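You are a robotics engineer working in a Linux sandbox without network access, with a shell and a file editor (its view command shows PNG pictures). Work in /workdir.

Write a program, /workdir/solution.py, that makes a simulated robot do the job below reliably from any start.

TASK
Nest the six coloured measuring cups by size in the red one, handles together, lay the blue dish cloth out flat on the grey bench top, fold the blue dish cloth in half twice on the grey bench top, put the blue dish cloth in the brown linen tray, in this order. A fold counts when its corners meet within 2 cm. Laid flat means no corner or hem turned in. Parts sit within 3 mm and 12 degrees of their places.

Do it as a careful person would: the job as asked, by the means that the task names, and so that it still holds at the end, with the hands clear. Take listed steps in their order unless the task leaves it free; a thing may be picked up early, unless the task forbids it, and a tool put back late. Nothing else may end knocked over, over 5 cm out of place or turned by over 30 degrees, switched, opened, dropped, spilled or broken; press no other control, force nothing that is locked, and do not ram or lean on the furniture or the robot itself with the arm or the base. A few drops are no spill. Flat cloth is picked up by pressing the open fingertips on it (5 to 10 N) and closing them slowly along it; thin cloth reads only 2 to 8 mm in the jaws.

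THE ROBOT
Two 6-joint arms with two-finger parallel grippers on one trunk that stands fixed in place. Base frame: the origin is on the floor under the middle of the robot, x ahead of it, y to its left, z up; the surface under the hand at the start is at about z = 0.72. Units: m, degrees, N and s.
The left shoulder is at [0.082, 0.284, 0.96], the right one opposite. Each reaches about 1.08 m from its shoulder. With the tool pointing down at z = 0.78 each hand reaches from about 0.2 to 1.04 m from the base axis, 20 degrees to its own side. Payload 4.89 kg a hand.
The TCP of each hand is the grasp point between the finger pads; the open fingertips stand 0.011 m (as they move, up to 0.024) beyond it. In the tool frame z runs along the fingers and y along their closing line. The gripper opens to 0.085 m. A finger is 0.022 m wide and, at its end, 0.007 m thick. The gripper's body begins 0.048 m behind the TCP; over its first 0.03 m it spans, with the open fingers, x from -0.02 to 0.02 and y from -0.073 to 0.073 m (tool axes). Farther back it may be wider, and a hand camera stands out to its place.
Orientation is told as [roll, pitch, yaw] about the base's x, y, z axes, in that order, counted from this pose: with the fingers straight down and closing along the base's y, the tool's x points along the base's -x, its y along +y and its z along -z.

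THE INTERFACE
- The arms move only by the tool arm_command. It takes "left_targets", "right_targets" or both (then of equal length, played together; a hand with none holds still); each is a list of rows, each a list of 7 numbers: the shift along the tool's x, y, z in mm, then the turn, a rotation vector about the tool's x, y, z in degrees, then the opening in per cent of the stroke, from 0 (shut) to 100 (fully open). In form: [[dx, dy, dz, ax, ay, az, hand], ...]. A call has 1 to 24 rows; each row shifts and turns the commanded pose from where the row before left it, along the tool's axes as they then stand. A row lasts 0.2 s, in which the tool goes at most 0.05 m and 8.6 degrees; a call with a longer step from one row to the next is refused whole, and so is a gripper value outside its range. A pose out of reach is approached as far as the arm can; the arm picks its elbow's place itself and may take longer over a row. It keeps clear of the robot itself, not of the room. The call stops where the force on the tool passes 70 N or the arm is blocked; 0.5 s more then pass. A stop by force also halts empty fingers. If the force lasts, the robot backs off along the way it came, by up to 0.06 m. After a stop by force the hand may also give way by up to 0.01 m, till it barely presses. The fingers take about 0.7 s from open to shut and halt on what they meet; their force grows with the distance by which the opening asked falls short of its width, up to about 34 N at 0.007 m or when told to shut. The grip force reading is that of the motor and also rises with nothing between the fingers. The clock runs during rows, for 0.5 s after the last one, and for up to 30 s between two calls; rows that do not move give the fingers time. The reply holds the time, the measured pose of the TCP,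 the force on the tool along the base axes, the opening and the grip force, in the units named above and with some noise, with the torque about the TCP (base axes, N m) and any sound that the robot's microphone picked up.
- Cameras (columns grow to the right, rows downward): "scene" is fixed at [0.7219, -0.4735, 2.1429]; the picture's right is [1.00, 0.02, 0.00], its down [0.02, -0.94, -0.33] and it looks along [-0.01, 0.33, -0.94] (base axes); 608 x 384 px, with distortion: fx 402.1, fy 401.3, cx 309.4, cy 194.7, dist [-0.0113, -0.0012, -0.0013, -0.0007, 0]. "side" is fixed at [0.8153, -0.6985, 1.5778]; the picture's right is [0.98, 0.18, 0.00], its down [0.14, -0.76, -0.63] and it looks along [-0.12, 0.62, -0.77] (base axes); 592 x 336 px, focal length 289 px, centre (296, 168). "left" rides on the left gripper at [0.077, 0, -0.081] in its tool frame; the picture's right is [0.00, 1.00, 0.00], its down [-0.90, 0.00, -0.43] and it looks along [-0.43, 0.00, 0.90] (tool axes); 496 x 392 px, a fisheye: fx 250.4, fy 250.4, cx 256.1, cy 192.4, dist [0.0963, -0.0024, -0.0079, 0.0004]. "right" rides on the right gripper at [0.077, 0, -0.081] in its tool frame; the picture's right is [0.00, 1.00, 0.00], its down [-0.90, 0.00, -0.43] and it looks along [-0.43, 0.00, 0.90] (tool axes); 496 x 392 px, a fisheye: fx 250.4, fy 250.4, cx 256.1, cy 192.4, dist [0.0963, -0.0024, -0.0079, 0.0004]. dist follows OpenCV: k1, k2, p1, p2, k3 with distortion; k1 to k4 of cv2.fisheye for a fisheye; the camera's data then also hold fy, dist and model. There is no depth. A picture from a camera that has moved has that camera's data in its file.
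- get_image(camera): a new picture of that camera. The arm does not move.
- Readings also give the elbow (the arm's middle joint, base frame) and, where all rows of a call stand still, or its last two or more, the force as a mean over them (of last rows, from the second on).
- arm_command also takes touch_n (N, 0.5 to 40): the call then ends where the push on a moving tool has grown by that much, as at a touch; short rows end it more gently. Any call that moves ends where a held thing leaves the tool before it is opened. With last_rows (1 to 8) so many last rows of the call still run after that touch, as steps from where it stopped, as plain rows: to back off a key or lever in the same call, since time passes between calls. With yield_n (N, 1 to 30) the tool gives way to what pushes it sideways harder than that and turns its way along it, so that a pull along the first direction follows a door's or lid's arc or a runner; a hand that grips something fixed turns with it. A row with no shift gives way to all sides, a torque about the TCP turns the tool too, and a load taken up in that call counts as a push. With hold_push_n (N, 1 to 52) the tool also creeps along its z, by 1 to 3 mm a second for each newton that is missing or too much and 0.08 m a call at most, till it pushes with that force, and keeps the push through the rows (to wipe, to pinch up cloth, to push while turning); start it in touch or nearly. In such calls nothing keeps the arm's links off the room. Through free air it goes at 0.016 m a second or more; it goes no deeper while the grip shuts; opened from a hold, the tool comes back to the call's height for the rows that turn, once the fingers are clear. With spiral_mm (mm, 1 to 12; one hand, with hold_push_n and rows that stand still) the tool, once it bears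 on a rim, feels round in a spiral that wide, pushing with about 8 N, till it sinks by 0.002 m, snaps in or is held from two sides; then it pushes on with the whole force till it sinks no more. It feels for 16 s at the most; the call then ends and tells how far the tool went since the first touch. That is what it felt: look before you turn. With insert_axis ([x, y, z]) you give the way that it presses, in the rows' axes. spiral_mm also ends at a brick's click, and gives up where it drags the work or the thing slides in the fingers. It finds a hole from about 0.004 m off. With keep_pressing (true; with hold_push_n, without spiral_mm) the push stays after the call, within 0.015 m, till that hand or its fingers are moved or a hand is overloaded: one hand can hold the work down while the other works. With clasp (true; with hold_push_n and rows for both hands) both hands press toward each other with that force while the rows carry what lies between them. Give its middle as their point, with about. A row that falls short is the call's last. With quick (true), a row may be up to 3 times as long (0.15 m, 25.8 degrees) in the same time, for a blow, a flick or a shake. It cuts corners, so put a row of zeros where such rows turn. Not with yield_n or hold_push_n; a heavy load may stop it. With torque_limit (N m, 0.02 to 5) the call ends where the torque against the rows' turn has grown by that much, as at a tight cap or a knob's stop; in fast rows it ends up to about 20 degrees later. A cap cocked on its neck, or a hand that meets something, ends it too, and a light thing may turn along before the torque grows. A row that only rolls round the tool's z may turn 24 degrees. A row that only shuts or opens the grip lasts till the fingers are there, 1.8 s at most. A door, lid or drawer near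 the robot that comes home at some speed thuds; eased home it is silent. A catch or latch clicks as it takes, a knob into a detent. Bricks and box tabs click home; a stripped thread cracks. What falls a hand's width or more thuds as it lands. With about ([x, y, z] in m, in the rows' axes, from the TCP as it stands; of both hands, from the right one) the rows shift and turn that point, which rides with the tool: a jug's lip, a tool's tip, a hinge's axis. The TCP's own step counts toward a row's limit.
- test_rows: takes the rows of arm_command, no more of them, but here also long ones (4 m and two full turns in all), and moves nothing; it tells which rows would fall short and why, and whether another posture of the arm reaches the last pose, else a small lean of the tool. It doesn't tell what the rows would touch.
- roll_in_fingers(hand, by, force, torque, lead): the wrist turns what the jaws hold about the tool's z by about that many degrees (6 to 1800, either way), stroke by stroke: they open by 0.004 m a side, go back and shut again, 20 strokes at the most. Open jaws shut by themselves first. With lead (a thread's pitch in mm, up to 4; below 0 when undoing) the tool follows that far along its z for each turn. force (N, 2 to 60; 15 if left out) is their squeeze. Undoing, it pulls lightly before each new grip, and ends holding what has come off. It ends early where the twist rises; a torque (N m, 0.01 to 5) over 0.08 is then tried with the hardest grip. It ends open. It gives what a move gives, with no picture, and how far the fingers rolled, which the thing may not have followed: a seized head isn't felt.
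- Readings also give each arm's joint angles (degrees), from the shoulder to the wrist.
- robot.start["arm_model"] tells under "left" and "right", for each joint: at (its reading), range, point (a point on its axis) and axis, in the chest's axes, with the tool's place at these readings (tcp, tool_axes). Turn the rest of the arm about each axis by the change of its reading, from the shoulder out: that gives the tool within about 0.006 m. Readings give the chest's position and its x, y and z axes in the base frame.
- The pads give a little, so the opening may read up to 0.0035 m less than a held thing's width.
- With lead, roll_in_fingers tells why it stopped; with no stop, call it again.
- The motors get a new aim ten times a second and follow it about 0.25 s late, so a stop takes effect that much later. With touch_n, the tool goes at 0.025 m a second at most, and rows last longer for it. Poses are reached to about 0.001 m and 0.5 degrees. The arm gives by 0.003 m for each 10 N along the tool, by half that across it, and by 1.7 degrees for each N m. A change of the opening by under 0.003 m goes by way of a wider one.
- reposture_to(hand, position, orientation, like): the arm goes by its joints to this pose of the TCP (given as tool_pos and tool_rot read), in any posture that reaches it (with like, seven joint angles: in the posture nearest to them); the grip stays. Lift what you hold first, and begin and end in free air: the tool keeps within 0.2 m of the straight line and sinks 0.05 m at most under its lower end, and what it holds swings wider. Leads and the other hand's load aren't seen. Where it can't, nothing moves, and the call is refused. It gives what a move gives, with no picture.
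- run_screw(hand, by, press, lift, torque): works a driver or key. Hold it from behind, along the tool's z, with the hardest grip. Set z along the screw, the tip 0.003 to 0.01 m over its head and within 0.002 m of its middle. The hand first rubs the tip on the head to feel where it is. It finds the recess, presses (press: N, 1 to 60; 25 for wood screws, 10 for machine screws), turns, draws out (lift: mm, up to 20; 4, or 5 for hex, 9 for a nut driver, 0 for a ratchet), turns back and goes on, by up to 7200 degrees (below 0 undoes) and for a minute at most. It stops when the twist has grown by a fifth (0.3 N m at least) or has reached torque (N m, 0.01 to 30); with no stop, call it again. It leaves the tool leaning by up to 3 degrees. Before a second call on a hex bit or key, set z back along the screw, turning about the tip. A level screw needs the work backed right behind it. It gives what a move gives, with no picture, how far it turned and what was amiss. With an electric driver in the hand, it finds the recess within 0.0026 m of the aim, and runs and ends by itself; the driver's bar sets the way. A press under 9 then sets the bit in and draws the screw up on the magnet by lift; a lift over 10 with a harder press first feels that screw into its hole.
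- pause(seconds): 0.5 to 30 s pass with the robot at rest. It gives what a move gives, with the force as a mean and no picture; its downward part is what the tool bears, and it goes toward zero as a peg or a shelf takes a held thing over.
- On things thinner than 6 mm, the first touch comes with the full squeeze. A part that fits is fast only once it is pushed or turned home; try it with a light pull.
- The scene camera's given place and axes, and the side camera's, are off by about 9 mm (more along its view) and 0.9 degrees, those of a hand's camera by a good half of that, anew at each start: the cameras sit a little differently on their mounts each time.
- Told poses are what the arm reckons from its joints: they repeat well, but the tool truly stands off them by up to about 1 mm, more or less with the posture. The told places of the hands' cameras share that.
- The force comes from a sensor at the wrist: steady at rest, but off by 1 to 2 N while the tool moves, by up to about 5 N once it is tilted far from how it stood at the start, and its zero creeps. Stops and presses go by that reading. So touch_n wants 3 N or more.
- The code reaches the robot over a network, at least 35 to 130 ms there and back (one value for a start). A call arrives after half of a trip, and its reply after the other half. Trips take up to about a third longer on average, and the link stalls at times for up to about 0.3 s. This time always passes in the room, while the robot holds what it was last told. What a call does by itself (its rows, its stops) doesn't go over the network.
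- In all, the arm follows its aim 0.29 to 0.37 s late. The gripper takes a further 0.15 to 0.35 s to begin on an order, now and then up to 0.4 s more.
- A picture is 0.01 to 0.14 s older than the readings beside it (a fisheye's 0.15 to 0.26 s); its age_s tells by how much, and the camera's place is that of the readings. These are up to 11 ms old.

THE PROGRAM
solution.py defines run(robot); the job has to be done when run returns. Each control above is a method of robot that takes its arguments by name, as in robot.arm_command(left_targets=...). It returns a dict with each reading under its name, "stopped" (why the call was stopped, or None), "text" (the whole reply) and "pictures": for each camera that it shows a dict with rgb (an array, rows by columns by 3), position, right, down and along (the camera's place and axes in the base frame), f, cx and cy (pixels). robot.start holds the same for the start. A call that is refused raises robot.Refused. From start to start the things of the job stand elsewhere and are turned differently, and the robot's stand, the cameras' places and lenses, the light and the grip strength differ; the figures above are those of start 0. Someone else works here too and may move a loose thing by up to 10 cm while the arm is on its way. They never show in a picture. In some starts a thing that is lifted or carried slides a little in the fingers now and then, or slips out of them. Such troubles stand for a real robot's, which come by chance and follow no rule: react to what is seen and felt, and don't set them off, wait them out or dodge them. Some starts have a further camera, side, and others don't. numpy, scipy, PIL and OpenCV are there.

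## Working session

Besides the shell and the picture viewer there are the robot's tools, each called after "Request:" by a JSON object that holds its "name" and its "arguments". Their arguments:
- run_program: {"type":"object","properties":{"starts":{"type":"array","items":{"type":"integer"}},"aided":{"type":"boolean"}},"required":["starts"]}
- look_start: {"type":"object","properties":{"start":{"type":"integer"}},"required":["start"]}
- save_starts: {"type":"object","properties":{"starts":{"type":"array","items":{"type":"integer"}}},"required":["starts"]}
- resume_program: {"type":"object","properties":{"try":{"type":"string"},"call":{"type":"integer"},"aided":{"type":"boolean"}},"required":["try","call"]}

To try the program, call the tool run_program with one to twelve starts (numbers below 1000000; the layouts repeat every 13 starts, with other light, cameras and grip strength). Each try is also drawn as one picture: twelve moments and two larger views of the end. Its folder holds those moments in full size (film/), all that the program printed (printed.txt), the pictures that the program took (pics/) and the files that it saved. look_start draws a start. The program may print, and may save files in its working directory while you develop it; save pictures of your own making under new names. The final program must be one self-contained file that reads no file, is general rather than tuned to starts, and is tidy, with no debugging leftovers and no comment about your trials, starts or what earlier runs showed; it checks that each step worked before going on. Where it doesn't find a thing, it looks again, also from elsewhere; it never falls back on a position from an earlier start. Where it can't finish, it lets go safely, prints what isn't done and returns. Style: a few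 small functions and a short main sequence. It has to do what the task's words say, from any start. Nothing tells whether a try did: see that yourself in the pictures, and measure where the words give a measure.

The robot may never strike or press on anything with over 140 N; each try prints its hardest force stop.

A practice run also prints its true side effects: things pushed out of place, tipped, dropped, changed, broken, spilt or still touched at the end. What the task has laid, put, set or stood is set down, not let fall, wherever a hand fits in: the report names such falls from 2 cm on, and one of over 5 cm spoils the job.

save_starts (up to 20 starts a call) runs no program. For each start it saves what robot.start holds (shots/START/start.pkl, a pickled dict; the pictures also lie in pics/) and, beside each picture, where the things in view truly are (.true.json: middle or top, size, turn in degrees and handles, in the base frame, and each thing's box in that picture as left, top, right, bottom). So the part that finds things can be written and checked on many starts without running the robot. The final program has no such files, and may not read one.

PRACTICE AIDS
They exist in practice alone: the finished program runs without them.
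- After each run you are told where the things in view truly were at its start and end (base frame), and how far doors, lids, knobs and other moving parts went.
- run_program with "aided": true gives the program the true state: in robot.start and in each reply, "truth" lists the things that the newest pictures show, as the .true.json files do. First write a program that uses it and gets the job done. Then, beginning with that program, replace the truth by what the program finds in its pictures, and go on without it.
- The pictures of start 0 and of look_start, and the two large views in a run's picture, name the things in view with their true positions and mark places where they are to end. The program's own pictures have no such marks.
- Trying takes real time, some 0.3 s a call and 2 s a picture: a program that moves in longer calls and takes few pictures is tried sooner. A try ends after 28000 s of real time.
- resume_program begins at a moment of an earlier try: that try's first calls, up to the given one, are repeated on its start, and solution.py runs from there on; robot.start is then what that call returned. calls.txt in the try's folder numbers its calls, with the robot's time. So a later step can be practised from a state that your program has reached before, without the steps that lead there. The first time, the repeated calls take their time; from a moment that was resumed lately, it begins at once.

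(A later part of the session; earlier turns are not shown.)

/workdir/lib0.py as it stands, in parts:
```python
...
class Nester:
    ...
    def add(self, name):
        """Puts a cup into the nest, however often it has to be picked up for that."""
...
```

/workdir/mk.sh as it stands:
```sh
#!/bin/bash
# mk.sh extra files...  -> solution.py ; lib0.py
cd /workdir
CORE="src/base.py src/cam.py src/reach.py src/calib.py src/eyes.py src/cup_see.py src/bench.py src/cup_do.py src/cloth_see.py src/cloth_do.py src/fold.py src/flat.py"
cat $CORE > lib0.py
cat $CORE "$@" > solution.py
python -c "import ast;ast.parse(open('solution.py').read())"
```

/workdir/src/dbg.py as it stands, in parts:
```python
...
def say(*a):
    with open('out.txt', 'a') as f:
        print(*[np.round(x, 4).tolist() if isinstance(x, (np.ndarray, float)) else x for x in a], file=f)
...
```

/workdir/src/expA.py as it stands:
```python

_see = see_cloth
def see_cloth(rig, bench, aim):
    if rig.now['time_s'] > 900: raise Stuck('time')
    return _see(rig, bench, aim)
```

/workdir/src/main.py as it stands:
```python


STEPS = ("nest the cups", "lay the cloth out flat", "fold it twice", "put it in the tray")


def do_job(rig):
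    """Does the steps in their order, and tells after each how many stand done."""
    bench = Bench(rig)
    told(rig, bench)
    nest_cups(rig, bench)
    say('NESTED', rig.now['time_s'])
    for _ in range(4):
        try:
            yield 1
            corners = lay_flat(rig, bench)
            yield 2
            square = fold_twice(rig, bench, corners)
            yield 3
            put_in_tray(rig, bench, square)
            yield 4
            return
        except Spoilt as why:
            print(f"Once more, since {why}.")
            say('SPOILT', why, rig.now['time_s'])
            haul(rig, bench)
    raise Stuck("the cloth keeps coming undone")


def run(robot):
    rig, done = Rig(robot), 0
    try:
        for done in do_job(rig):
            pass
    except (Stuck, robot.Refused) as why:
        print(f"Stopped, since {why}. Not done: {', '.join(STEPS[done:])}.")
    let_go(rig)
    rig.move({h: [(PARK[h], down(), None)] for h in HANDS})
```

Request:
{"name": "run_program", "arguments": {"starts": [200,201,202,203,204,205,206,207,208,209,210,211], "aided": true}}

```text
start 200: the program crashed; ended at 13 s after 10 calls; force stops 0; side effects: none; picture: runs/045_start200/film.png
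truly, at the start (base frame, m): orange nesting cup middle [0.862, 0.414, 0.76], turned 3.0 degrees; yellow nesting cup middle [0.605, 0.402, 0.76], turned -27.0 degrees; green nesting cup middle [0.915, 0.224, 0.76], turned -33.0 degrees; blue nesting cup middle [0.723, 0.336, 0.76], turned -90.0 degrees; purple nesting cup middle [0.615, 0.231, 0.76], turned 102.0 degrees; blue dish cloth middle [0.709, -0.074, 0.743], its own corners [[0.656, -0.065, 0.721], [0.662, -0.158, 0.721], [0.694, -0.155, 0.721], [0.805, 0.047, 0.721]], 23% lying open; grey bench top top [0.889, -0.04, 0.72], turned -90.0 degrees; linen tray top [0.832, -0.434, 0.725], turned -128.0 degrees; drying board middle [0.744, 0.295, 0.726], turned -90.0 degrees; door lever middle [0.439, 0.772, 1.021], turned to -0.0 degrees (shut 0.0, open 40.0); red nesting cup middle [0.775, 0.245, 0.76], turned 90.0 degrees
truly, at the end (base frame, m): orange nesting cup middle [0.862, 0.414, 0.76], turned 3.0 degrees; yellow nesting cup middle [0.605, 0.402, 0.76], turned -27.0 degrees; green nesting cup middle [0.915, 0.224, 0.76], turned -33.0 degrees; blue nesting cup middle [0.723, 0.336, 0.76], turned -90.0 degrees; purple nesting cup middle [0.615, 0.231, 0.76], turned 102.0 degrees; blue dish cloth middle [0.709, -0.074, 0.743], its own corners [[0.656, -0.065, 0.721], [0.662, -0.158, 0.721], [0.694, -0.155, 0.721], [0.805, 0.047, 0.721]], 23% lying open; grey bench top top [0.889, -0.04, 0.72], turned -90.0 degrees; linen tray top [0.832, -0.434, 0.725], turned -128.0 degrees; red nesting cup middle [0.775, 0.245, 0.76], turned 90.0 degrees; drying board middle [0.744, 0.295, 0.726], turned -90.0 degrees; brown linen tray middle [0.832, -0.434, 0.735], turned -128.0 degrees
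truly, parts that move: door lever turns from 0 (shut) to 40 (open) degrees: -0 at the start, -0 to -0 on the way, -0 at the end
Traceback (most recent call last):
  File "solution.py", line 1763, in run
    for done in do_job(rig):
                ~~~~~~^^^^^
  File "solution.py", line 1741, in do_job
    nest_cups(rig, bench)
    ~~~~~~~~~^^^^^^^^^^^^
  File "solution.py", line 972, in nest_cups
    nester.inspect("red")
    ~~~~~~~~~~~~~~^^^^^^^
  File "solution.py", line 808, in inspect
    aim = cup or self.search(name)
                 ~~~~~~~~~~~^^^^^^
  File "solution.py", line 800, in search
    if name in [n for n in wanted if self.find(colours, n)]:
                                     ~~~~~~~~~^^^^^^^^^^^^
  File "solution.py", line 789, in find
    cup = find_cup(colours, name, BENCH_Z + NEST_STEP * (depth + bool(depth)), depth > 0)
  File "solution.py", line 554, in find_cup
    cup = refine_cup(colours, max(map(placed, group), key=overlap), spans, floor, upright=k == 0)
  File "solution.py", line 502, in refine_cup
    x, left = solve(misfit, np.zeros(8), 0.25 * span, (expected, weights), rounds=3)
              ~~~~~^^^^^^^^^^^^^^^^^^^^^^^^^^^^^^^^^^^^^^^^^^^^^^^^^^^^^^^^^^^^^^^^^
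  File "solution.py", line 55, in solve
    left = misfit(x)
  File "solution.py", line 493, in misfit
    trial = moved(cup, x)
TypeError: moved() missing 2 required positional arguments: 'by' and 'end'

start 201: the program crashed; ended at 11 s after 8 calls; force stops 0; side effects: none; picture: runs/045_start201/film.png
truly, at the start (base frame, m): orange nesting cup middle [0.682, 0.491, 0.76], turned 75.0 degrees; yellow nesting cup middle [0.459, 0.408, 0.76], turned -128.0 degrees; green nesting cup middle [0.78, 0.254, 0.76], turned 40.0 degrees; blue nesting cup middle [0.573, 0.386, 0.76], turned -90.0 degrees; purple nesting cup middle [0.506, 0.228, 0.76], turned -131.0 degrees; blue dish cloth middle [0.64, -0.016, 0.744], its own corners [[0.579, -0.019, 0.721], [0.61, -0.12, 0.721], [0.645, -0.099, 0.721], [0.682, 0.144, 0.725]], 22% lying open; grey bench top top [0.739, 0.01, 0.72], turned -90.0 degrees; linen tray top [0.591, -0.346, 0.725], turned -65.0 degrees; red nesting cup middle [0.625, 0.295, 0.76], turned 90.0 degrees; drying board middle [0.594, 0.345, 0.726], turned -90.0 degrees; brown linen tray middle [0.591, -0.346, 0.735], turned -65.0 degrees
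truly, at the end (base frame, m): orange nesting cup middle [0.682, 0.491, 0.76], turned 75.0 degrees; yellow nesting cup middle [0.459, 0.408, 0.76], turned -128.0 degrees; green nesting cup middle [0.78, 0.254, 0.76], turned 40.0 degrees; blue nesting cup middle [0.573, 0.386, 0.76], turned -90.0 degrees; purple nesting cup middle [0.506, 0.228, 0.76], turned -131.0 degrees; blue dish cloth middle [0.64, -0.016, 0.744], its own corners [[0.579, -0.019, 0.721], [0.61, -0.12, 0.721], [0.645, -0.099, 0.721], [0.682, 0.144, 0.725]], 22% lying open; grey bench top top [0.739, 0.01, 0.72], turned -90.0 degrees; linen tray top [0.591, -0.346, 0.725], turned -65.0 degrees; brown linen tray middle [0.591, -0.346, 0.735], turned -65.0 degrees; red nesting cup middle [0.625, 0.295, 0.76], turned 90.0 degrees; drying board middle [0.594, 0.345, 0.726], turned -90.0 degrees
Traceback (most recent call last):
  File "solution.py", line 1763, in run
    for done in do_job(rig):
                ~~~~~~^^^^^
  File "solution.py", line 1741, in do_job
    nest_cups(rig, bench)
    ~~~~~~~~~^^^^^^^^^^^^
  File "solution.py", line 972, in nest_cups
    nester.inspect("red")
    ~~~~~~~~~~~~~~^^^^^^^
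  File "solution.py", line 808, in inspect
    aim = cup or self.search(name)
                 ~~~~~~~~~~~^^^^^^
  File "solution.py", line 800, in search
    if name in [n for n in wanted if self.find(colours, n)]:
                                     ~~~~~~~~~^^^^^^^^^^^^
  File "solution.py", line 789, in find
    cup = find_cup(colours, name, BENCH_Z + NEST_STEP * (depth + bool(depth)), depth > 0)
  File "solution.py", line 554, in find_cup
    cup = refine_cup(colours, max(map(placed, group), key=overlap), spans, floor, upright=k == 0)
  File "solution.py", line 502, in refine_cup
    x, left = solve(misfit, np.zeros(8), 0.25 * span, (expected, weights), rounds=3)
              ~~~~~^^^^^^^^^^^^^^^^^^^^^^^^^^^^^^^^^^^^^^^^^^^^^^^^^^^^^^^^^^^^^^^^^
  File "solution.py", line 55, in solve
    left = misfit(x)
  File "solution.py", line 493, in misfit
    trial = moved(cup, x)
TypeError: moved() missing 2 required positional arguments: 'by' and 'end'

start 202: the program crashed; ended at 10 s after 8 calls; force stops 0; side effects: none; picture: runs/045_start202/film.png
truly, at the start (base frame, m): orange nesting cup middle [0.677, 0.392, 0.76], turned -90.0 degrees; yellow nesting cup middle [0.452, 0.46, 0.76], turned 100.0 degrees; green nesting cup middle [0.812, 0.194, 0.738], turned -33.0 degrees; blue nesting cup middle [0.573, 0.387, 0.76], turned -90.0 degrees; purple nesting cup middle [0.515, 0.234, 0.748], turned 96.0 degrees; blue dish cloth middle [0.659, -0.074, 0.746], its own corners [[0.61, -0.08, 0.721], [0.637, -0.179, 0.721], [0.691, -0.15, 0.721], [0.715, 0.045, 0.721]], 20% lying open; grey bench top top [0.739, 0.01, 0.72], turned -90.0 degrees; linen tray top [0.712, -0.358, 0.725], turned -104.0 degrees; red nesting cup middle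 [0.625, 0.296, 0.76], turned 90.0 degrees; drying board middle [0.594, 0.345, 0.726], turned -90.0 degrees; brown linen tray middle [0.712, -0.358, 0.735], turned -104.0 degrees
truly, at the end (base frame, m): orange nesting cup middle [0.677, 0.392, 0.76], turned -90.0 degrees; yellow nesting cup middle [0.452, 0.46, 0.76], turned 100.0 degrees; green nesting cup middle [0.812, 0.194, 0.738], turned -33.0 degrees; blue nesting cup middle [0.573, 0.387, 0.76], turned -90.0 degrees; purple nesting cup middle [0.515, 0.234, 0.748], turned 96.0 degrees; blue dish cloth middle [0.659, -0.074, 0.746], its own corners [[0.61, -0.08, 0.721], [0.637, -0.179, 0.721], [0.691, -0.15, 0.721], [0.715, 0.045, 0.721]], 20% lying open; grey bench top top [0.739, 0.01, 0.72], turned -90.0 degrees; linen tray top [0.712, -0.358, 0.725], turned -104.0 degrees; brown linen tray middle [0.712, -0.358, 0.735], turned -104.0 degrees; red nesting cup middle [0.625, 0.296, 0.76], turned 90.0 degrees; drying board middle [0.594, 0.345, 0.726], turned -90.0 degrees
Traceback (most recent call last):
  File "solution.py", line 1763, in run
    for done in do_job(rig):
                ~~~~~~^^^^^
  File "solution.py", line 1741, in do_job
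    nest_cups(rig, bench)
    ~~~~~~~~~^^^^^^^^^^^^
  File "solution.py", line 972, in nest_cups
    nester.inspect("red")
    ~~~~~~~~~~~~~~^^^^^^^
  File "solution.py", line 808, in inspect
    aim = cup or self.search(name)
                 ~~~~~~~~~~~^^^^^^
  File "solution.py", line 800, in search
    if name in [n for n in wanted if self.find(colours, n)]:
                                     ~~~~~~~~~^^^^^^^^^^^^
  File "solution.py", line 789, in find
    cup = find_cup(colours, name, BENCH_Z + NEST_STEP * (depth + bool(depth)), depth > 0)
  File "solution.py", line 554, in find_cup
    cup = refine_cup(colours, max(map(placed, group), key=overlap), spans, floor, upright=k == 0)
  File "solution.py", line 502, in refine_cup
    x, left = solve(misfit, np.zeros(8), 0.25 * span, (expected, weights), rounds=3)
              ~~~~~^^^^^^^^^^^^^^^^^^^^^^^^^^^^^^^^^^^^^^^^^^^^^^^^^^^^^^^^^^^^^^^^^
  File "solution.py", line 55, in solve
    left = misfit(x)
  File "solution.py", line 493, in misfit
    trial = moved(cup, x)
TypeError: moved() missing 2 required positional arguments: 'by' and 'end'

start 203: the program crashed; ended at 11 s after 8 calls; force stops 0; side effects: none; picture: runs/045_start203/film.png
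truly, at the start (base frame, m): orange nesting cup middle [0.727, 0.342, 0.76], turned -90.0 degrees; yellow nesting cup middle [0.509, 0.376, 0.76], turned -108.0 degrees; green nesting cup middle [0.874, 0.315, 0.748], turned -17.0 degrees; blue nesting cup middle [0.623, 0.336, 0.76], turned -90.0 degrees; purple nesting cup middle [0.552, 0.186, 0.76], turned 148.0 degrees; blue dish cloth middle [0.712, -0.09, 0.744], its own corners [[0.659, -0.12, 0.721], [0.708, -0.211, 0.721], [0.734, -0.145, 0.721], [0.715, 0.06, 0.721]], 23% lying open; grey bench top top [0.789, -0.04, 0.72], turned -90.0 degrees; linen tray top [0.728, -0.39, 0.725], turned -75.0 degrees; brown linen tray middle [0.728, -0.39, 0.735], turned -75.0 degrees; red nesting cup middle [0.675, 0.245, 0.76], turned 90.0 degrees; drying board middle [0.644, 0.295, 0.726], turned -90.0 degrees
truly, at the end (base frame, m): orange nesting cup middle [0.727, 0.342, 0.76], turned -90.0 degrees; yellow nesting cup middle [0.509, 0.376, 0.76], turned -108.0 degrees; green nesting cup middle [0.874, 0.315, 0.748], turned -17.0 degrees; blue nesting cup middle [0.623, 0.336, 0.76], turned -90.0 degrees; purple nesting cup middle [0.552, 0.186, 0.76], turned 148.0 degrees; blue dish cloth middle [0.712, -0.09, 0.744], its own corners [[0.659, -0.12, 0.721], [0.708, -0.211, 0.721], [0.734, -0.145, 0.721], [0.715, 0.06, 0.721]], 23% lying open; grey bench top top [0.789, -0.04, 0.72], turned -90.0 degrees; linen tray top [0.728, -0.39, 0.725], turned -75.0 degrees; brown linen tray middle [0.728, -0.39, 0.735], turned -75.0 degrees; red nesting cup middle [0.675, 0.245, 0.76], turned 90.0 degrees; drying board middle [0.644, 0.295, 0.726], turned -90.0 degrees
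Traceback (most recent call last):
  File "solution.py", line 1763, in run
    for done in do_job(rig):
                ~~~~~~^^^^^
  File "solution.py", line 1741, in do_job
    nest_cups(rig, bench)
    ~~~~~~~~~^^^^^^^^^^^^
  File "solution.py", line 972, in nest_cups
    nester.inspect("red")
    ~~~~~~~~~~~~~~^^^^^^^
  File "solution.py", line 808, in inspect
    aim = cup or self.search(name)
                 ~~~~~~~~~~~^^^^^^
  File "solution.py", line 800, in search
    if name in [n for n in wanted if self.find(colours, n)]:
                                     ~~~~~~~~~^^^^^^^^^^^^
  File "solution.py", line 789, in find
    cup = find_cup(colours, name, BENCH_Z + NEST_STEP * (depth + bool(depth)), depth > 0)
  File "solution.py", line 554, in find_cup
    cup = refine_cup(colours, max(map(placed, group), key=overlap), spans, floor, upright=k == 0)
  File "solution.py", line 502, in refine_cup
    x, left = solve(misfit, np.zeros(8), 0.25 * span, (expected, weights), rounds=3)
              ~~~~~^^^^^^^^^^^^^^^^^^^^^^^^^^^^^^^^^^^^^^^^^^^^^^^^^^^^^^^^^^^^^^^^^
  File "solution.py", line 55, in solve
    left = misfit(x)
  File "solution.py", line 493, in misfit
    trial = moved(cup, x)
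TypeError: moved() missing 2 required positional arguments: 'by' and 'end'

start 204: the program crashed; ended at 11 s after 8 calls; force stops 0; side effects: none; picture: runs/045_start204/film.png
truly, at the start (base frame, m): orange nesting cup middle [0.761, 0.472, 0.75], turned 44.0 degrees; yellow nesting cup middle [0.505, 0.433, 0.76], turned 84.0 degrees; green nesting cup middle [0.873, 0.241, 0.748], turned 22.0 degrees; blue nesting cup middle [0.623, 0.336, 0.76], turned -90.0 degrees; purple nesting cup middle [0.53, 0.255, 0.76], turned 104.0 degrees; blue dish cloth middle [0.726, -0.073, 0.745], its own corners [[0.673, -0.088, 0.721], [0.732, -0.165, 0.721], [0.756, -0.129, 0.721], [0.743, 0.065, 0.721]], 21% lying open; grey bench top top [0.789, -0.04, 0.72], turned -90.0 degrees; linen tray top [0.648, -0.357, 0.725], turned -79.0 degrees; red nesting cup middle [0.675, 0.245, 0.76], turned 90.0 degrees; drying board middle [0.644, 0.295, 0.726], turned -90.0 degrees; brown linen tray middle [0.648, -0.357, 0.735], turned -79.0 degrees
truly, at the end (base frame, m): orange nesting cup middle [0.761, 0.472, 0.75], turned 44.0 degrees; yellow nesting cup middle [0.505, 0.433, 0.76], turned 84.0 degrees; green nesting cup middle [0.873, 0.241, 0.748], turned 22.0 degrees; blue nesting cup middle [0.623, 0.336, 0.76], turned -90.0 degrees; purple nesting cup middle [0.53, 0.255, 0.76], turned 104.0 degrees; blue dish cloth middle [0.726, -0.073, 0.745], its own corners [[0.673, -0.088, 0.721], [0.732, -0.165, 0.721], [0.756, -0.129, 0.721], [0.743, 0.065, 0.721]], 21% lying open; grey bench top top [0.789, -0.04, 0.72], turned -90.0 degrees; linen tray top [0.648, -0.357, 0.725], turned -79.0 degrees; brown linen tray middle [0.648, -0.357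, 0.735], turned -79.0 degrees; red nesting cup middle [0.675, 0.245, 0.76], turned 90.0 degrees; drying board middle [0.644, 0.295, 0.726], turned -90.0 degrees
Traceback (most recent call last):
  File "solution.py", line 1763, in run
    for done in do_job(rig):
                ~~~~~~^^^^^
  File "solution.py", line 1741, in do_job
    nest_cups(rig, bench)
    ~~~~~~~~~^^^^^^^^^^^^
  File "solution.py", line 972, in nest_cups
    nester.inspect("red")
    ~~~~~~~~~~~~~~^^^^^^^
  File "solution.py", line 808, in inspect
    aim = cup or self.search(name)
                 ~~~~~~~~~~~^^^^^^
  File "solution.py", line 800, in search
    if name in [n for n in wanted if self.find(colours, n)]:
                                     ~~~~~~~~~^^^^^^^^^^^^
  File "solution.py", line 789, in find
    cup = find_cup(colours, name, BENCH_Z + NEST_STEP * (depth + bool(depth)), depth > 0)
  File "solution.py", line 554, in find_cup
    cup = refine_cup(colours, max(map(placed, group), key=overlap), spans, floor, upright=k == 0)
  File "solution.py", line 502, in refine_cup
    x, left = solve(misfit, np.zeros(8), 0.25 * span, (expected, weights), rounds=3)
              ~~~~~^^^^^^^^^^^^^^^^^^^^^^^^^^^^^^^^^^^^^^^^^^^^^^^^^^^^^^^^^^^^^^^^^
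  File "solution.py", line 55, in solve
    left = misfit(x)
  File "solution.py", line 493, in misfit
    trial = moved(cup, x)
TypeError: moved() missing 2 required positional arguments: 'by' and 'end'

start 205: the program crashed; ended at 11 s after 8 calls; force stops 0; side effects: none; picture: runs/045_start205/film.png
truly, at the start (base frame, m): orange nesting cup middle [0.85, 0.412, 0.76], turned 28.0 degrees; yellow nesting cup middle [0.583, 0.335, 0.76], turned 100.0 degrees; green nesting cup middle [0.971, 0.198, 0.745], turned 11.0 degrees; blue nesting cup middle [0.723, 0.336, 0.76], turned -90.0 degrees; purple nesting cup middle [0.683, 0.182, 0.76], turned -98.0 degrees; blue dish cloth middle [0.744, -0.044, 0.744], its own corners [[0.686, -0.055, 0.721], [0.726, -0.14, 0.721], [0.78, -0.11, 0.721], [0.755, 0.093, 0.731]], 20% lying open; grey bench top top [0.889, -0.04, 0.72], turned -90.0 degrees; linen tray top [0.796, -0.427, 0.725], turned -70.0 degrees; red nesting cup middle [0.775, 0.245, 0.76], turned 90.0 degrees; drying board middle [0.744, 0.295, 0.726], turned -90.0 degrees
truly, at the end (base frame, m): orange nesting cup middle [0.85, 0.412, 0.76], turned 28.0 degrees; yellow nesting cup middle [0.583, 0.335, 0.76], turned 100.0 degrees; green nesting cup middle [0.971, 0.198, 0.745], turned 11.0 degrees; blue nesting cup middle [0.723, 0.336, 0.76], turned -90.0 degrees; purple nesting cup middle [0.683, 0.182, 0.76], turned -98.0 degrees; blue dish cloth middle [0.744, -0.044, 0.744], its own corners [[0.686, -0.055, 0.721], [0.726, -0.14, 0.721], [0.78, -0.11, 0.721], [0.755, 0.093, 0.731]], 20% lying open; grey bench top top [0.889, -0.04, 0.72], turned -90.0 degrees; linen tray top [0.796, -0.427, 0.725],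 turned -70.0 degrees; red nesting cup middle [0.775, 0.245, 0.76], turned 90.0 degrees; drying board middle [0.744, 0.295, 0.726], turned -90.0 degrees; brown linen tray middle [0.796, -0.427, 0.735], turned -70.0 degrees
Traceback (most recent call last):
  File "solution.py", line 1763, in run
    for done in do_job(rig):
                ~~~~~~^^^^^
  File "solution.py", line 1741, in do_job
    nest_cups(rig, bench)
    ~~~~~~~~~^^^^^^^^^^^^
  File "solution.py", line 972, in nest_cups
    nester.inspect("red")
    ~~~~~~~~~~~~~~^^^^^^^
  File "solution.py", line 808, in inspect
    aim = cup or self.search(name)
                 ~~~~~~~~~~~^^^^^^
  File "solution.py", line 800, in search
    if name in [n for n in wanted if self.find(colours, n)]:
                                     ~~~~~~~~~^^^^^^^^^^^^
  File "solution.py", line 789, in find
    cup = find_cup(colours, name, BENCH_Z + NEST_STEP * (depth + bool(depth)), depth > 0)
  File "solution.py", line 554, in find_cup
    cup = refine_cup(colours, max(map(placed, group), key=overlap), spans, floor, upright=k == 0)
  File "solution.py", line 502, in refine_cup
    x, left = solve(misfit, np.zeros(8), 0.25 * span, (expected, weights), rounds=3)
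              ~~~~~^^^^^^^^^^^^^^^^^^^^^^^^^^^^^^^^^^^^^^^^^^^^^^^^^^^^^^^^^^^^^^^^^
  File "solution.py", line 55, in solve
    left = misfit(x)
  File "solution.py", line 493, in misfit
    trial = moved(cup, x)
TypeError: moved() missing 2 required positional arguments: 'by' and 'end'

start 206: the program crashed; ended at 10 s after 8 calls; force stops 0; side effects: none; picture: runs/045_start206/film.png
truly, at the start (base frame, m): orange nesting cup middle [0.85, 0.443, 0.756], turned -9.0 degrees; yellow nesting cup middle [0.588, 0.375, 0.76], turned 86.0 degrees; green nesting cup middle [0.863, 0.166, 0.76], turned -91.0 degrees; blue nesting cup middle [0.716, 0.415, 0.76], turned 83.0 degrees; purple nesting cup middle [0.624, 0.184, 0.76], turned -179.0 degrees; blue dish cloth middle [0.716, -0.066, 0.742], its own corners [[0.662, -0.059, 0.721], [0.678, -0.152, 0.721], [0.703, -0.136, 0.722], [0.819, 0.02, 0.721]], 22% lying open; grey bench top top [0.889, -0.04, 0.72], turned -90.0 degrees; linen tray top [0.87, -0.423, 0.725], turned -121.0 degrees; drying board middle [0.744, 0.295, 0.726], turned -90.0 degrees; red nesting cup middle [0.775, 0.245, 0.76], turned 90.0 degrees; door lever middle [0.439, 0.772, 1.021], turned to -0.0 degrees (shut 0.0, open 40.0)
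truly, at the end (base frame, m): orange nesting cup middle [0.85, 0.443, 0.756], turned -9.0 degrees; yellow nesting cup middle [0.588, 0.375, 0.76], turned 86.0 degrees; green nesting cup middle [0.863, 0.166, 0.76], turned -91.0 degrees; blue nesting cup middle [0.716, 0.415, 0.76], turned 83.0 degrees; purple nesting cup middle [0.624, 0.184, 0.76], turned -179.0 degrees; blue dish cloth middle [0.716, -0.066, 0.742], its own corners [[0.662, -0.059, 0.721], [0.678, -0.152, 0.721], [0.703, -0.136, 0.722], [0.819, 0.02, 0.721]], 22% lying open; grey bench top top [0.889, -0.04, 0.72], turned -90.0 degrees; linen tray top [0.87, -0.423, 0.725], turned -121.0 degrees; red nesting cup middle [0.775, 0.245, 0.76], turned 90.0 degrees; drying board middle [0.744, 0.295, 0.726], turned -90.0 degrees; brown linen tray middle [0.87, -0.423, 0.735], turned -121.0 degrees
truly, parts that move: door lever turns from 0 (shut) to 40 (open) degrees: -0 at the start, -0 to -0 on the way, -0 at the end
Traceback (most recent call last):
  File "solution.py", line 1763, in run
    for done in do_job(rig):
                ~~~~~~^^^^^
  File "solution.py", line 1741, in do_job
    nest_cups(rig, bench)
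    ~~~~~~~~~^^^^^^^^^^^^
  File "solution.py", line 972, in nest_cups
    nester.inspect("red")
    ~~~~~~~~~~~~~~^^^^^^^
  File "solution.py", line 808, in inspect
    aim = cup or self.search(name)
                 ~~~~~~~~~~~^^^^^^
  File "solution.py", line 800, in search
    if name in [n for n in wanted if self.find(colours, n)]:
                                     ~~~~~~~~~^^^^^^^^^^^^
  File "solution.py", line 789, in find
    cup = find_cup(colours, name, BENCH_Z + NEST_STEP * (depth + bool(depth)), depth > 0)
  File "solution.py", line 554, in find_cup
    cup = refine_cup(colours, max(map(placed, group), key=overlap), spans, floor, upright=k == 0)
  File "solution.py", line 502, in refine_cup
    x, left = solve(misfit, np.zeros(8), 0.25 * span, (expected, weights), rounds=3)
              ~~~~~^^^^^^^^^^^^^^^^^^^^^^^^^^^^^^^^^^^^^^^^^^^^^^^^^^^^^^^^^^^^^^^^^
  File "solution.py", line 55, in solve
    left = misfit(x)
  File "solution.py", line 493, in misfit
    trial = moved(cup, x)
TypeError: moved() missing 2 required positional arguments: 'by' and 'end'

start 207: the program crashed; ended at 11 s after 8 calls; force stops 0; side effects: none; picture: runs/045_start207/film.png
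truly, at the start (base frame, m): orange nesting cup middle [0.727, 0.342, 0.76], turned -90.0 degrees; yellow nesting cup middle [0.491, 0.425, 0.76], turned 95.0 degrees; green nesting cup middle [0.876, 0.231, 0.738], turned -14.0 degrees; blue nesting cup middle [0.623, 0.336, 0.76], turned -90.0 degrees; purple nesting cup middle [0.511, 0.265, 0.76], turned 161.0 degrees; blue dish cloth middle [0.609, -0.072, 0.744], its own corners [[0.556, -0.075, 0.721], [0.601, -0.155, 0.721], [0.615, -0.127, 0.721], [0.649, 0.063, 0.721]], 22% lying open; grey bench top top [0.789, -0.04, 0.72], turned -90.0 degrees; linen tray top [0.727, -0.394, 0.725], turned -124.0 degrees; drying board middle [0.644, 0.295, 0.726], turned -90.0 degrees; red nesting cup middle [0.675, 0.245, 0.76], turned 90.0 degrees; brown linen tray middle [0.727, -0.394, 0.735], turned -124.0 degrees
truly, at the end (base frame, m): orange nesting cup middle [0.727, 0.342, 0.76], turned -90.0 degrees; yellow nesting cup middle [0.491, 0.425, 0.76], turned 95.0 degrees; green nesting cup middle [0.876, 0.231, 0.738], turned -14.0 degrees; blue nesting cup middle [0.623, 0.336, 0.76], turned -90.0 degrees; purple nesting cup middle [0.511, 0.265, 0.76], turned 161.0 degrees; blue dish cloth middle [0.609, -0.072, 0.744], its own corners [[0.556, -0.075, 0.721], [0.601, -0.155, 0.721], [0.615, -0.127, 0.721], [0.649, 0.063, 0.721]], 22% lying open; grey bench top top [0.789, -0.04, 0.72], turned -90.0 degrees; linen tray top [0.727, -0.394, 0.725], turned -124.0 degrees; brown linen tray middle [0.727, -0.394, 0.735], turned -124.0 degrees; red nesting cup middle [0.675, 0.245, 0.76], turned 90.0 degrees; drying board middle [0.644, 0.295, 0.726], turned -90.0 degrees
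Traceback (most recent call last):
  File "solution.py", line 1763, in run
    for done in do_job(rig):
                ~~~~~~^^^^^
  File "solution.py", line 1741, in do_job
    nest_cups(rig, bench)
    ~~~~~~~~~^^^^^^^^^^^^
  File "solution.py", line 972, in nest_cups
    nester.inspect("red")
    ~~~~~~~~~~~~~~^^^^^^^
  File "solution.py", line 808, in inspect
    aim = cup or self.search(name)
                 ~~~~~~~~~~~^^^^^^
  File "solution.py", line 800, in search
    if name in [n for n in wanted if self.find(colours, n)]:
                                     ~~~~~~~~~^^^^^^^^^^^^
  File "solution.py", line 789, in find
    cup = find_cup(colours, name, BENCH_Z + NEST_STEP * (depth + bool(depth)), depth > 0)
  File "solution.py", line 554, in find_cup
    cup = refine_cup(colours, max(map(placed, group), key=overlap), spans, floor, upright=k == 0)
  File "solution.py", line 502, in refine_cup
    x, left = solve(misfit, np.zeros(8), 0.25 * span, (expected, weights), rounds=3)
              ~~~~~^^^^^^^^^^^^^^^^^^^^^^^^^^^^^^^^^^^^^^^^^^^^^^^^^^^^^^^^^^^^^^^^^
  File "solution.py", line 55, in solve
    left = misfit(x)
  File "solution.py", line 493, in misfit
    trial = moved(cup, x)
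TypeError: moved() missing 2 required positional arguments: 'by' and 'end'

start 208: the program crashed; ended at 12 s after 8 calls; force stops 0; side effects: none; picture: runs/045_start208/film.png
truly, at the start (base frame, m): orange nesting cup middle [0.797, 0.457, 0.748], turned 177.0 degrees; yellow nesting cup middle [0.599, 0.431, 0.758], turned -48.0 degrees; green nesting cup middle [0.904, 0.325, 0.76], turned 19.0 degrees; blue nesting cup middle [0.723, 0.336, 0.76], turned -90.0 degrees; purple nesting cup middle [0.671, 0.255, 0.76], turned 90.0 degrees; blue dish cloth middle [0.705, -0.099, 0.743], its own corners [[0.649, -0.088, 0.721], [0.642, -0.199, 0.721], [0.696, -0.16, 0.721], [0.766, 0.028, 0.721]], 22% lying open; grey bench top top [0.889, -0.04, 0.72], turned -90.0 degrees; linen tray top [0.818, -0.374, 0.725], turned -75.0 degrees; brown linen tray middle [0.818, -0.374, 0.735], turned -75.0 degrees; drying board middle [0.744, 0.295, 0.726], turned -90.0 degrees; red nesting cup middle [0.775, 0.245, 0.76], turned 90.0 degrees
truly, at the end (base frame, m): orange nesting cup middle [0.797, 0.457, 0.748], turned 177.0 degrees; yellow nesting cup middle [0.599, 0.431, 0.758], turned -48.0 degrees; green nesting cup middle [0.904, 0.325, 0.76], turned 19.0 degrees; blue nesting cup middle [0.723, 0.336, 0.76], turned -90.0 degrees; purple nesting cup middle [0.671, 0.255, 0.76], turned 90.0 degrees; blue dish cloth middle [0.705, -0.099, 0.743], its own corners [[0.649, -0.088, 0.721], [0.642, -0.199, 0.721], [0.696, -0.16, 0.721], [0.766, 0.028, 0.721]], 22% lying open; grey bench top top [0.889, -0.04, 0.72], turned -90.0 degrees; linen tray top [0.818, -0.374, 0.725], turned -75.0 degrees; red nesting cup middle [0.775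, 0.245, 0.76], turned 90.0 degrees; drying board middle [0.744, 0.295, 0.726], turned -90.0 degrees; brown linen tray middle [0.818, -0.374, 0.735], turned -75.0 degrees
Traceback (most recent call last):
  File "solution.py", line 1763, in run
    for done in do_job(rig):
                ~~~~~~^^^^^
  File "solution.py", line 1741, in do_job
    nest_cups(rig, bench)
    ~~~~~~~~~^^^^^^^^^^^^
  File "solution.py", line 972, in nest_cups
    nester.inspect("red")
    ~~~~~~~~~~~~~~^^^^^^^
  File "solution.py", line 808, in inspect
    aim = cup or self.search(name)
                 ~~~~~~~~~~~^^^^^^
  File "solution.py", line 800, in search
    if name in [n for n in wanted if self.find(colours, n)]:
                                     ~~~~~~~~~^^^^^^^^^^^^
  File "solution.py", line 789, in find
    cup = find_cup(colours, name, BENCH_Z + NEST_STEP * (depth + bool(depth)), depth > 0)
  File "solution.py", line 554, in find_cup
    cup = refine_cup(colours, max(map(placed, group), key=overlap), spans, floor, upright=k == 0)
  File "solution.py", line 502, in refine_cup
    x, left = solve(misfit, np.zeros(8), 0.25 * span, (expected, weights), rounds=3)
              ~~~~~^^^^^^^^^^^^^^^^^^^^^^^^^^^^^^^^^^^^^^^^^^^^^^^^^^^^^^^^^^^^^^^^^
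  File "solution.py", line 55, in solve
    left = misfit(x)
  File "solution.py", line 493, in misfit
    trial = moved(cup, x)
TypeError: moved() missing 2 required positional arguments: 'by' and 'end'

start 209: the program crashed; ended at 11 s after 8 calls; force stops 0; side effects: none; picture: runs/045_start209/film.png
truly, at the start (base frame, m): orange nesting cup middle [0.764, 0.463, 0.75], turned 46.0 degrees; yellow nesting cup middle [0.519, 0.34, 0.76], turned -90.0 degrees; green nesting cup middle [0.827, 0.186, 0.76], turned -31.0 degrees; blue nesting cup middle [0.623, 0.336, 0.76], turned -90.0 degrees; purple nesting cup middle [0.571, 0.255, 0.76], turned 90.0 degrees; blue dish cloth middle [0.612, -0.096, 0.741], its own corners [[0.55, -0.092, 0.721], [0.564, -0.186, 0.721], [0.636, -0.17, 0.721], [0.697, 0.012, 0.721]], 22% lying open; grey bench top top [0.789, -0.04, 0.72], turned -90.0 degrees; linen tray top [0.718, -0.419, 0.725], turned -90.0 degrees; red nesting cup middle [0.675, 0.245, 0.76], turned 90.0 degrees; drying board middle [0.644, 0.295, 0.726], turned -90.0 degrees
truly, at the end (base frame, m): orange nesting cup middle [0.764, 0.463, 0.75], turned 46.0 degrees; yellow nesting cup middle [0.519, 0.34, 0.76], turned -90.0 degrees; green nesting cup middle [0.827, 0.186, 0.76], turned -31.0 degrees; blue nesting cup middle [0.623, 0.336, 0.76], turned -90.0 degrees; purple nesting cup middle [0.571, 0.255, 0.76], turned 90.0 degrees; blue dish cloth middle [0.612, -0.096, 0.741], its own corners [[0.55, -0.092, 0.721], [0.564, -0.186, 0.721], [0.636, -0.17, 0.721], [0.697, 0.012, 0.721]], 22% lying open; grey bench top top [0.789, -0.04, 0.72], turned -90.0 degrees; linen tray top [0.718, -0.419, 0.725],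 turned -90.0 degrees; brown linen tray middle [0.718, -0.419, 0.735], turned -90.0 degrees; red nesting cup middle [0.675, 0.245, 0.76], turned 90.0 degrees; drying board middle [0.644, 0.295, 0.726], turned -90.0 degrees
Traceback (most recent call last):
  File "solution.py", line 1763, in run
    for done in do_job(rig):
                ~~~~~~^^^^^
  File "solution.py", line 1741, in do_job
    nest_cups(rig, bench)
    ~~~~~~~~~^^^^^^^^^^^^
  File "solution.py", line 972, in nest_cups
    nester.inspect("red")
    ~~~~~~~~~~~~~~^^^^^^^
  File "solution.py", line 808, in inspect
    aim = cup or self.search(name)
                 ~~~~~~~~~~~^^^^^^
  File "solution.py", line 800, in search
    if name in [n for n in wanted if self.find(colours, n)]:
                                     ~~~~~~~~~^^^^^^^^^^^^
  File "solution.py", line 789, in find
    cup = find_cup(colours, name, BENCH_Z + NEST_STEP * (depth + bool(depth)), depth > 0)
  File "solution.py", line 554, in find_cup
    cup = refine_cup(colours, max(map(placed, group), key=overlap), spans, floor, upright=k == 0)
  File "solution.py", line 502, in refine_cup
    x, left = solve(misfit, np.zeros(8), 0.25 * span, (expected, weights), rounds=3)
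              ~~~~~^^^^^^^^^^^^^^^^^^^^^^^^^^^^^^^^^^^^^^^^^^^^^^^^^^^^^^^^^^^^^^^^^
  File "solution.py", line 55, in solve
    left = misfit(x)
  File "solution.py", line 493, in misfit
    trial = moved(cup, x)
TypeError: moved() missing 2 required positional arguments: 'by' and 'end'

start 210: the program crashed; ended at 11 s after 8 calls; force stops 0; side effects: none; picture: runs/045_start210/film.png
truly, at the start (base frame, m): orange nesting cup middle [0.727, 0.442, 0.76], turned -90.0 degrees; yellow nesting cup middle [0.491, 0.374, 0.76], turned -71.0 degrees; green nesting cup middle [0.808, 0.251, 0.748], turned 16.0 degrees; blue nesting cup middle [0.623, 0.436, 0.76], turned -90.0 degrees; purple nesting cup middle [0.522, 0.221, 0.748], turned -130.0 degrees; blue dish cloth middle [0.646, -0.014, 0.74], its own corners [[0.592, -0.044, 0.721], [0.643, -0.118, 0.721], [0.68, -0.081, 0.721], [0.668, 0.14, 0.721]], 23% lying open; grey bench top top [0.789, 0.06, 0.72], turned -90.0 degrees; linen tray top [0.749, -0.273, 0.725], turned -67.0 degrees; red nesting cup middle [0.675, 0.345, 0.76], turned 90.0 degrees; drying board middle [0.644, 0.395, 0.726], turned -90.0 degrees; brown linen tray middle [0.749, -0.273, 0.735], turned -67.0 degrees
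truly, at the end (base frame, m): orange nesting cup middle [0.727, 0.442, 0.76], turned -90.0 degrees; yellow nesting cup middle [0.491, 0.374, 0.76], turned -71.0 degrees; green nesting cup middle [0.808, 0.251, 0.748], turned 16.0 degrees; blue nesting cup middle [0.623, 0.436, 0.76], turned -90.0 degrees; purple nesting cup middle [0.522, 0.221, 0.748], turned -130.0 degrees; blue dish cloth middle [0.646, -0.014, 0.74], its own corners [[0.592, -0.044, 0.721], [0.643, -0.118, 0.721], [0.68, -0.081, 0.721], [0.668, 0.14, 0.721]], 23% lying open; grey bench top top [0.789, 0.06, 0.72], turned -90.0 degrees; linen tray top [0.749, -0.273, 0.725], turned -67.0 degrees; red nesting cup middle [0.675, 0.345, 0.76], turned 90.0 degrees; drying board middle [0.644, 0.395, 0.726], turned -90.0 degrees; brown linen tray middle [0.749, -0.273, 0.735], turned -67.0 degrees
Traceback (most recent call last):
  File "solution.py", line 1763, in run
    for done in do_job(rig):
                ~~~~~~^^^^^
  File "solution.py", line 1741, in do_job
    nest_cups(rig, bench)
    ~~~~~~~~~^^^^^^^^^^^^
  File "solution.py", line 972, in nest_cups
    nester.inspect("red")
    ~~~~~~~~~~~~~~^^^^^^^
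  File "solution.py", line 808, in inspect
    aim = cup or self.search(name)
                 ~~~~~~~~~~~^^^^^^
  File "solution.py", line 800, in search
    if name in [n for n in wanted if self.find(colours, n)]:
                                     ~~~~~~~~~^^^^^^^^^^^^
  File "solution.py", line 789, in find
    cup = find_cup(colours, name, BENCH_Z + NEST_STEP * (depth + bool(depth)), depth > 0)
  File "solution.py", line 554, in find_cup
    cup = refine_cup(colours, max(map(placed, group), key=overlap), spans, floor, upright=k == 0)
  File "solution.py", line 502, in refine_cup
    x, left = solve(misfit, np.zeros(8), 0.25 * span, (expected, weights), rounds=3)
              ~~~~~^^^^^^^^^^^^^^^^^^^^^^^^^^^^^^^^^^^^^^^^^^^^^^^^^^^^^^^^^^^^^^^^^
  File "solution.py", line 55, in solve
    left = misfit(x)
  File "solution.py", line 493, in misfit
    trial = moved(cup, x)
TypeError: moved() missing 2 required positional arguments: 'by' and 'end'

start 211: the program crashed; ended at 11 s after 8 calls; force stops 0; side effects: none; picture: runs/045_start211/film.png
truly, at the start (base frame, m): orange nesting cup middle [0.777, 0.392, 0.76], turned -90.0 degrees; yellow nesting cup middle [0.557, 0.446, 0.76], turned 18.0 degrees; green nesting cup middle [0.87, 0.181, 0.748], turned -15.0 degrees; blue nesting cup middle [0.673, 0.386, 0.76], turned -90.0 degrees; purple nesting cup middle [0.605, 0.278, 0.76], turned 2.0 degrees; blue dish cloth middle [0.627, -0.032, 0.74], its own corners [[0.583, -0.053, 0.721], [0.633, -0.136, 0.721], [0.658, -0.094, 0.722], [0.652, 0.131, 0.723]], 24% lying open; grey bench top top [0.839, 0.01, 0.72], turned -90.0 degrees; linen tray top [0.717, -0.298, 0.725], turned -85.0 degrees; drying board middle [0.694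, 0.345, 0.726], turned -90.0 degrees; brown linen tray middle [0.717, -0.298, 0.735], turned -85.0 degrees; red nesting cup middle [0.725, 0.295, 0.76], turned 90.0 degrees; door lever middle [0.389, 0.822, 1.021], turned to -0.0 degrees (shut 0.0, open 40.0)
truly, at the end (base frame, m): orange nesting cup middle [0.777, 0.392, 0.76], turned -90.0 degrees; yellow nesting cup middle [0.557, 0.446, 0.76], turned 18.0 degrees; green nesting cup middle [0.87, 0.181, 0.748], turned -15.0 degrees; blue nesting cup middle [0.673, 0.386, 0.76], turned -90.0 degrees; purple nesting cup middle [0.605, 0.278, 0.76], turned 2.0 degrees; blue dish cloth middle [0.627, -0.032, 0.74], its own corners [[0.583, -0.053, 0.721], [0.633, -0.136, 0.721], [0.658, -0.094, 0.722], [0.652, 0.131, 0.723]], 24% lying open; grey bench top top [0.839, 0.01, 0.72], turned -90.0 degrees; linen tray top [0.717, -0.298, 0.725], turned -85.0 degrees; brown linen tray middle [0.717, -0.298, 0.735], turned -85.0 degrees; red nesting cup middle [0.725, 0.295, 0.76], turned 90.0 degrees; drying board middle [0.694, 0.345, 0.726], turned -90.0 degrees
truly, parts that move: door lever turns from 0 (shut) to 40 (open) degrees: -0 at the start, -0 to -0 on the way, -0 at the end
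Traceback (most recent call last):
  File "solution.py", line 1763, in run
    for done in do_job(rig):
                ~~~~~~^^^^^
  File "solution.py", line 1741, in do_job
    nest_cups(rig, bench)
    ~~~~~~~~~^^^^^^^^^^^^
  File "solution.py", line 972, in nest_cups
    nester.inspect("red")
    ~~~~~~~~~~~~~~^^^^^^^
  File "solution.py", line 808, in inspect
    aim = cup or self.search(name)
                 ~~~~~~~~~~~^^^^^^
  File "solution.py", line 800, in search
    if name in [n for n in wanted if self.find(colours, n)]:
                                     ~~~~~~~~~^^^^^^^^^^^^
  File "solution.py", line 789, in find
    cup = find_cup(colours, name, BENCH_Z + NEST_STEP * (depth + bool(depth)), depth > 0)
  File "solution.py", line 554, in find_cup
    cup = refine_cup(colours, max(map(placed, group), key=overlap), spans, floor, upright=k == 0)
  File "solution.py", line 502, in refine_cup
    x, left = solve(misfit, np.zeros(8), 0.25 * span, (expected, weights), rounds=3)
              ~~~~~^^^^^^^^^^^^^^^^^^^^^^^^^^^^^^^^^^^^^^^^^^^^^^^^^^^^^^^^^^^^^^^^^
  File "solution.py", line 55, in solve
    left = misfit(x)
  File "solution.py", line 493, in misfit
    trial = moved(cup, x)
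TypeError: moved() missing 2 required positional arguments: 'by' and 'end'
```

```bash
cd /workdir; sed -i 's/\bmoved(/after_slide(/g' src/fold.py; cat > lint.py <<'E'
"""duplicate top-level names in CORE+main; undefined globals in solution.py"""
import ast,collections,builtins,symtable,sys
t=ast.parse(open('lib0.py').read()+open('src/main.py').read()); names=[]
for n in t.body:
    if isinstance(n,(ast.FunctionDef,ast.ClassDef)): names.append(n.name)
    if isinstance(n,ast.Assign): names+=[x.id for g in n.targets for x in ast.walk(g) if isinstance(x,ast.Name)]
d=[k for k,v in collections.Counter(names).items() if v>1]
if d: print('DUPLICATES',d)
src=open('solution.py').read(); top=symtable.symtable(src,'s','exec'); have={s.get_name() for s in top.get_symbols() if s.is_assigned() or s.is_imported() or s.is_namespace()}|set(dir(builtins)); used=set()
def walk(tb):
    for s in tb.get_symbols():
        if s.is_referenced() and (s.is_global() or tb is top):
            used.add(s.get_name())
            if s.get_name() not in have: print('UNDEFINED',s.get_name(),'in',tb.get_name())
    for c in tb.get_children(): walk(c)
walk(top)
u=[n for n in names if n not in used and n!='run']
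if u: print('unused',u)
dbg={n.name for n in ast.parse(open('src/dbg.py').read()).body if isinstance(n,ast.FunctionDef)}&set(names)
if dbg: print('CLASH with dbg',dbg)
E
echo 'python lint.py' >> mk.sh
cat >> src/expA.py <<'E'
_run = run
def run(robot):
    try: _run(robot)
    except Exception:
        import traceback; say('CRASH', traceback.format_exc()); print('CRASH')
E
./mk.sh src/main.py src/dbg.py src/expA.py; timeout 250 python mock.py 8 flat | sort | uniq -c | head; tail -5 /tmp/mock/out.txt | cut -c1-200
```

```text
unused ['within_roll', 'WHITE_HEM', 'CORNER_GAP']
      1 Stopped, since the red cup can't be made out. Not done: nest the cups, lay the cloth out flat, fold it twice, put it in the tray.
      1 calls 29 time 74
cup 25 yellow fit 0.27 tilt 0 [0.482, 0.471, 0.781] -85 err [-36.8, 65.0, -6.9] 22.8 0
cup 25 green fit 0.51 tilt 0 [0.788, 0.399, 0.776] -74 err [-54.3, 74.3, 0.3] -57.3 0
cup 25 blue
cup 25 purple fit 0.42 tilt 41 [0.544, 0.239, 0.789] -67 err [-39.5, 72.4, 1.4] 144.6 0
cup 26 red fit 0.49 tilt 72 [0.665, 0.311, 0.793] -129 err [-9.6, 93.3, 4.5] 140.9 0
```

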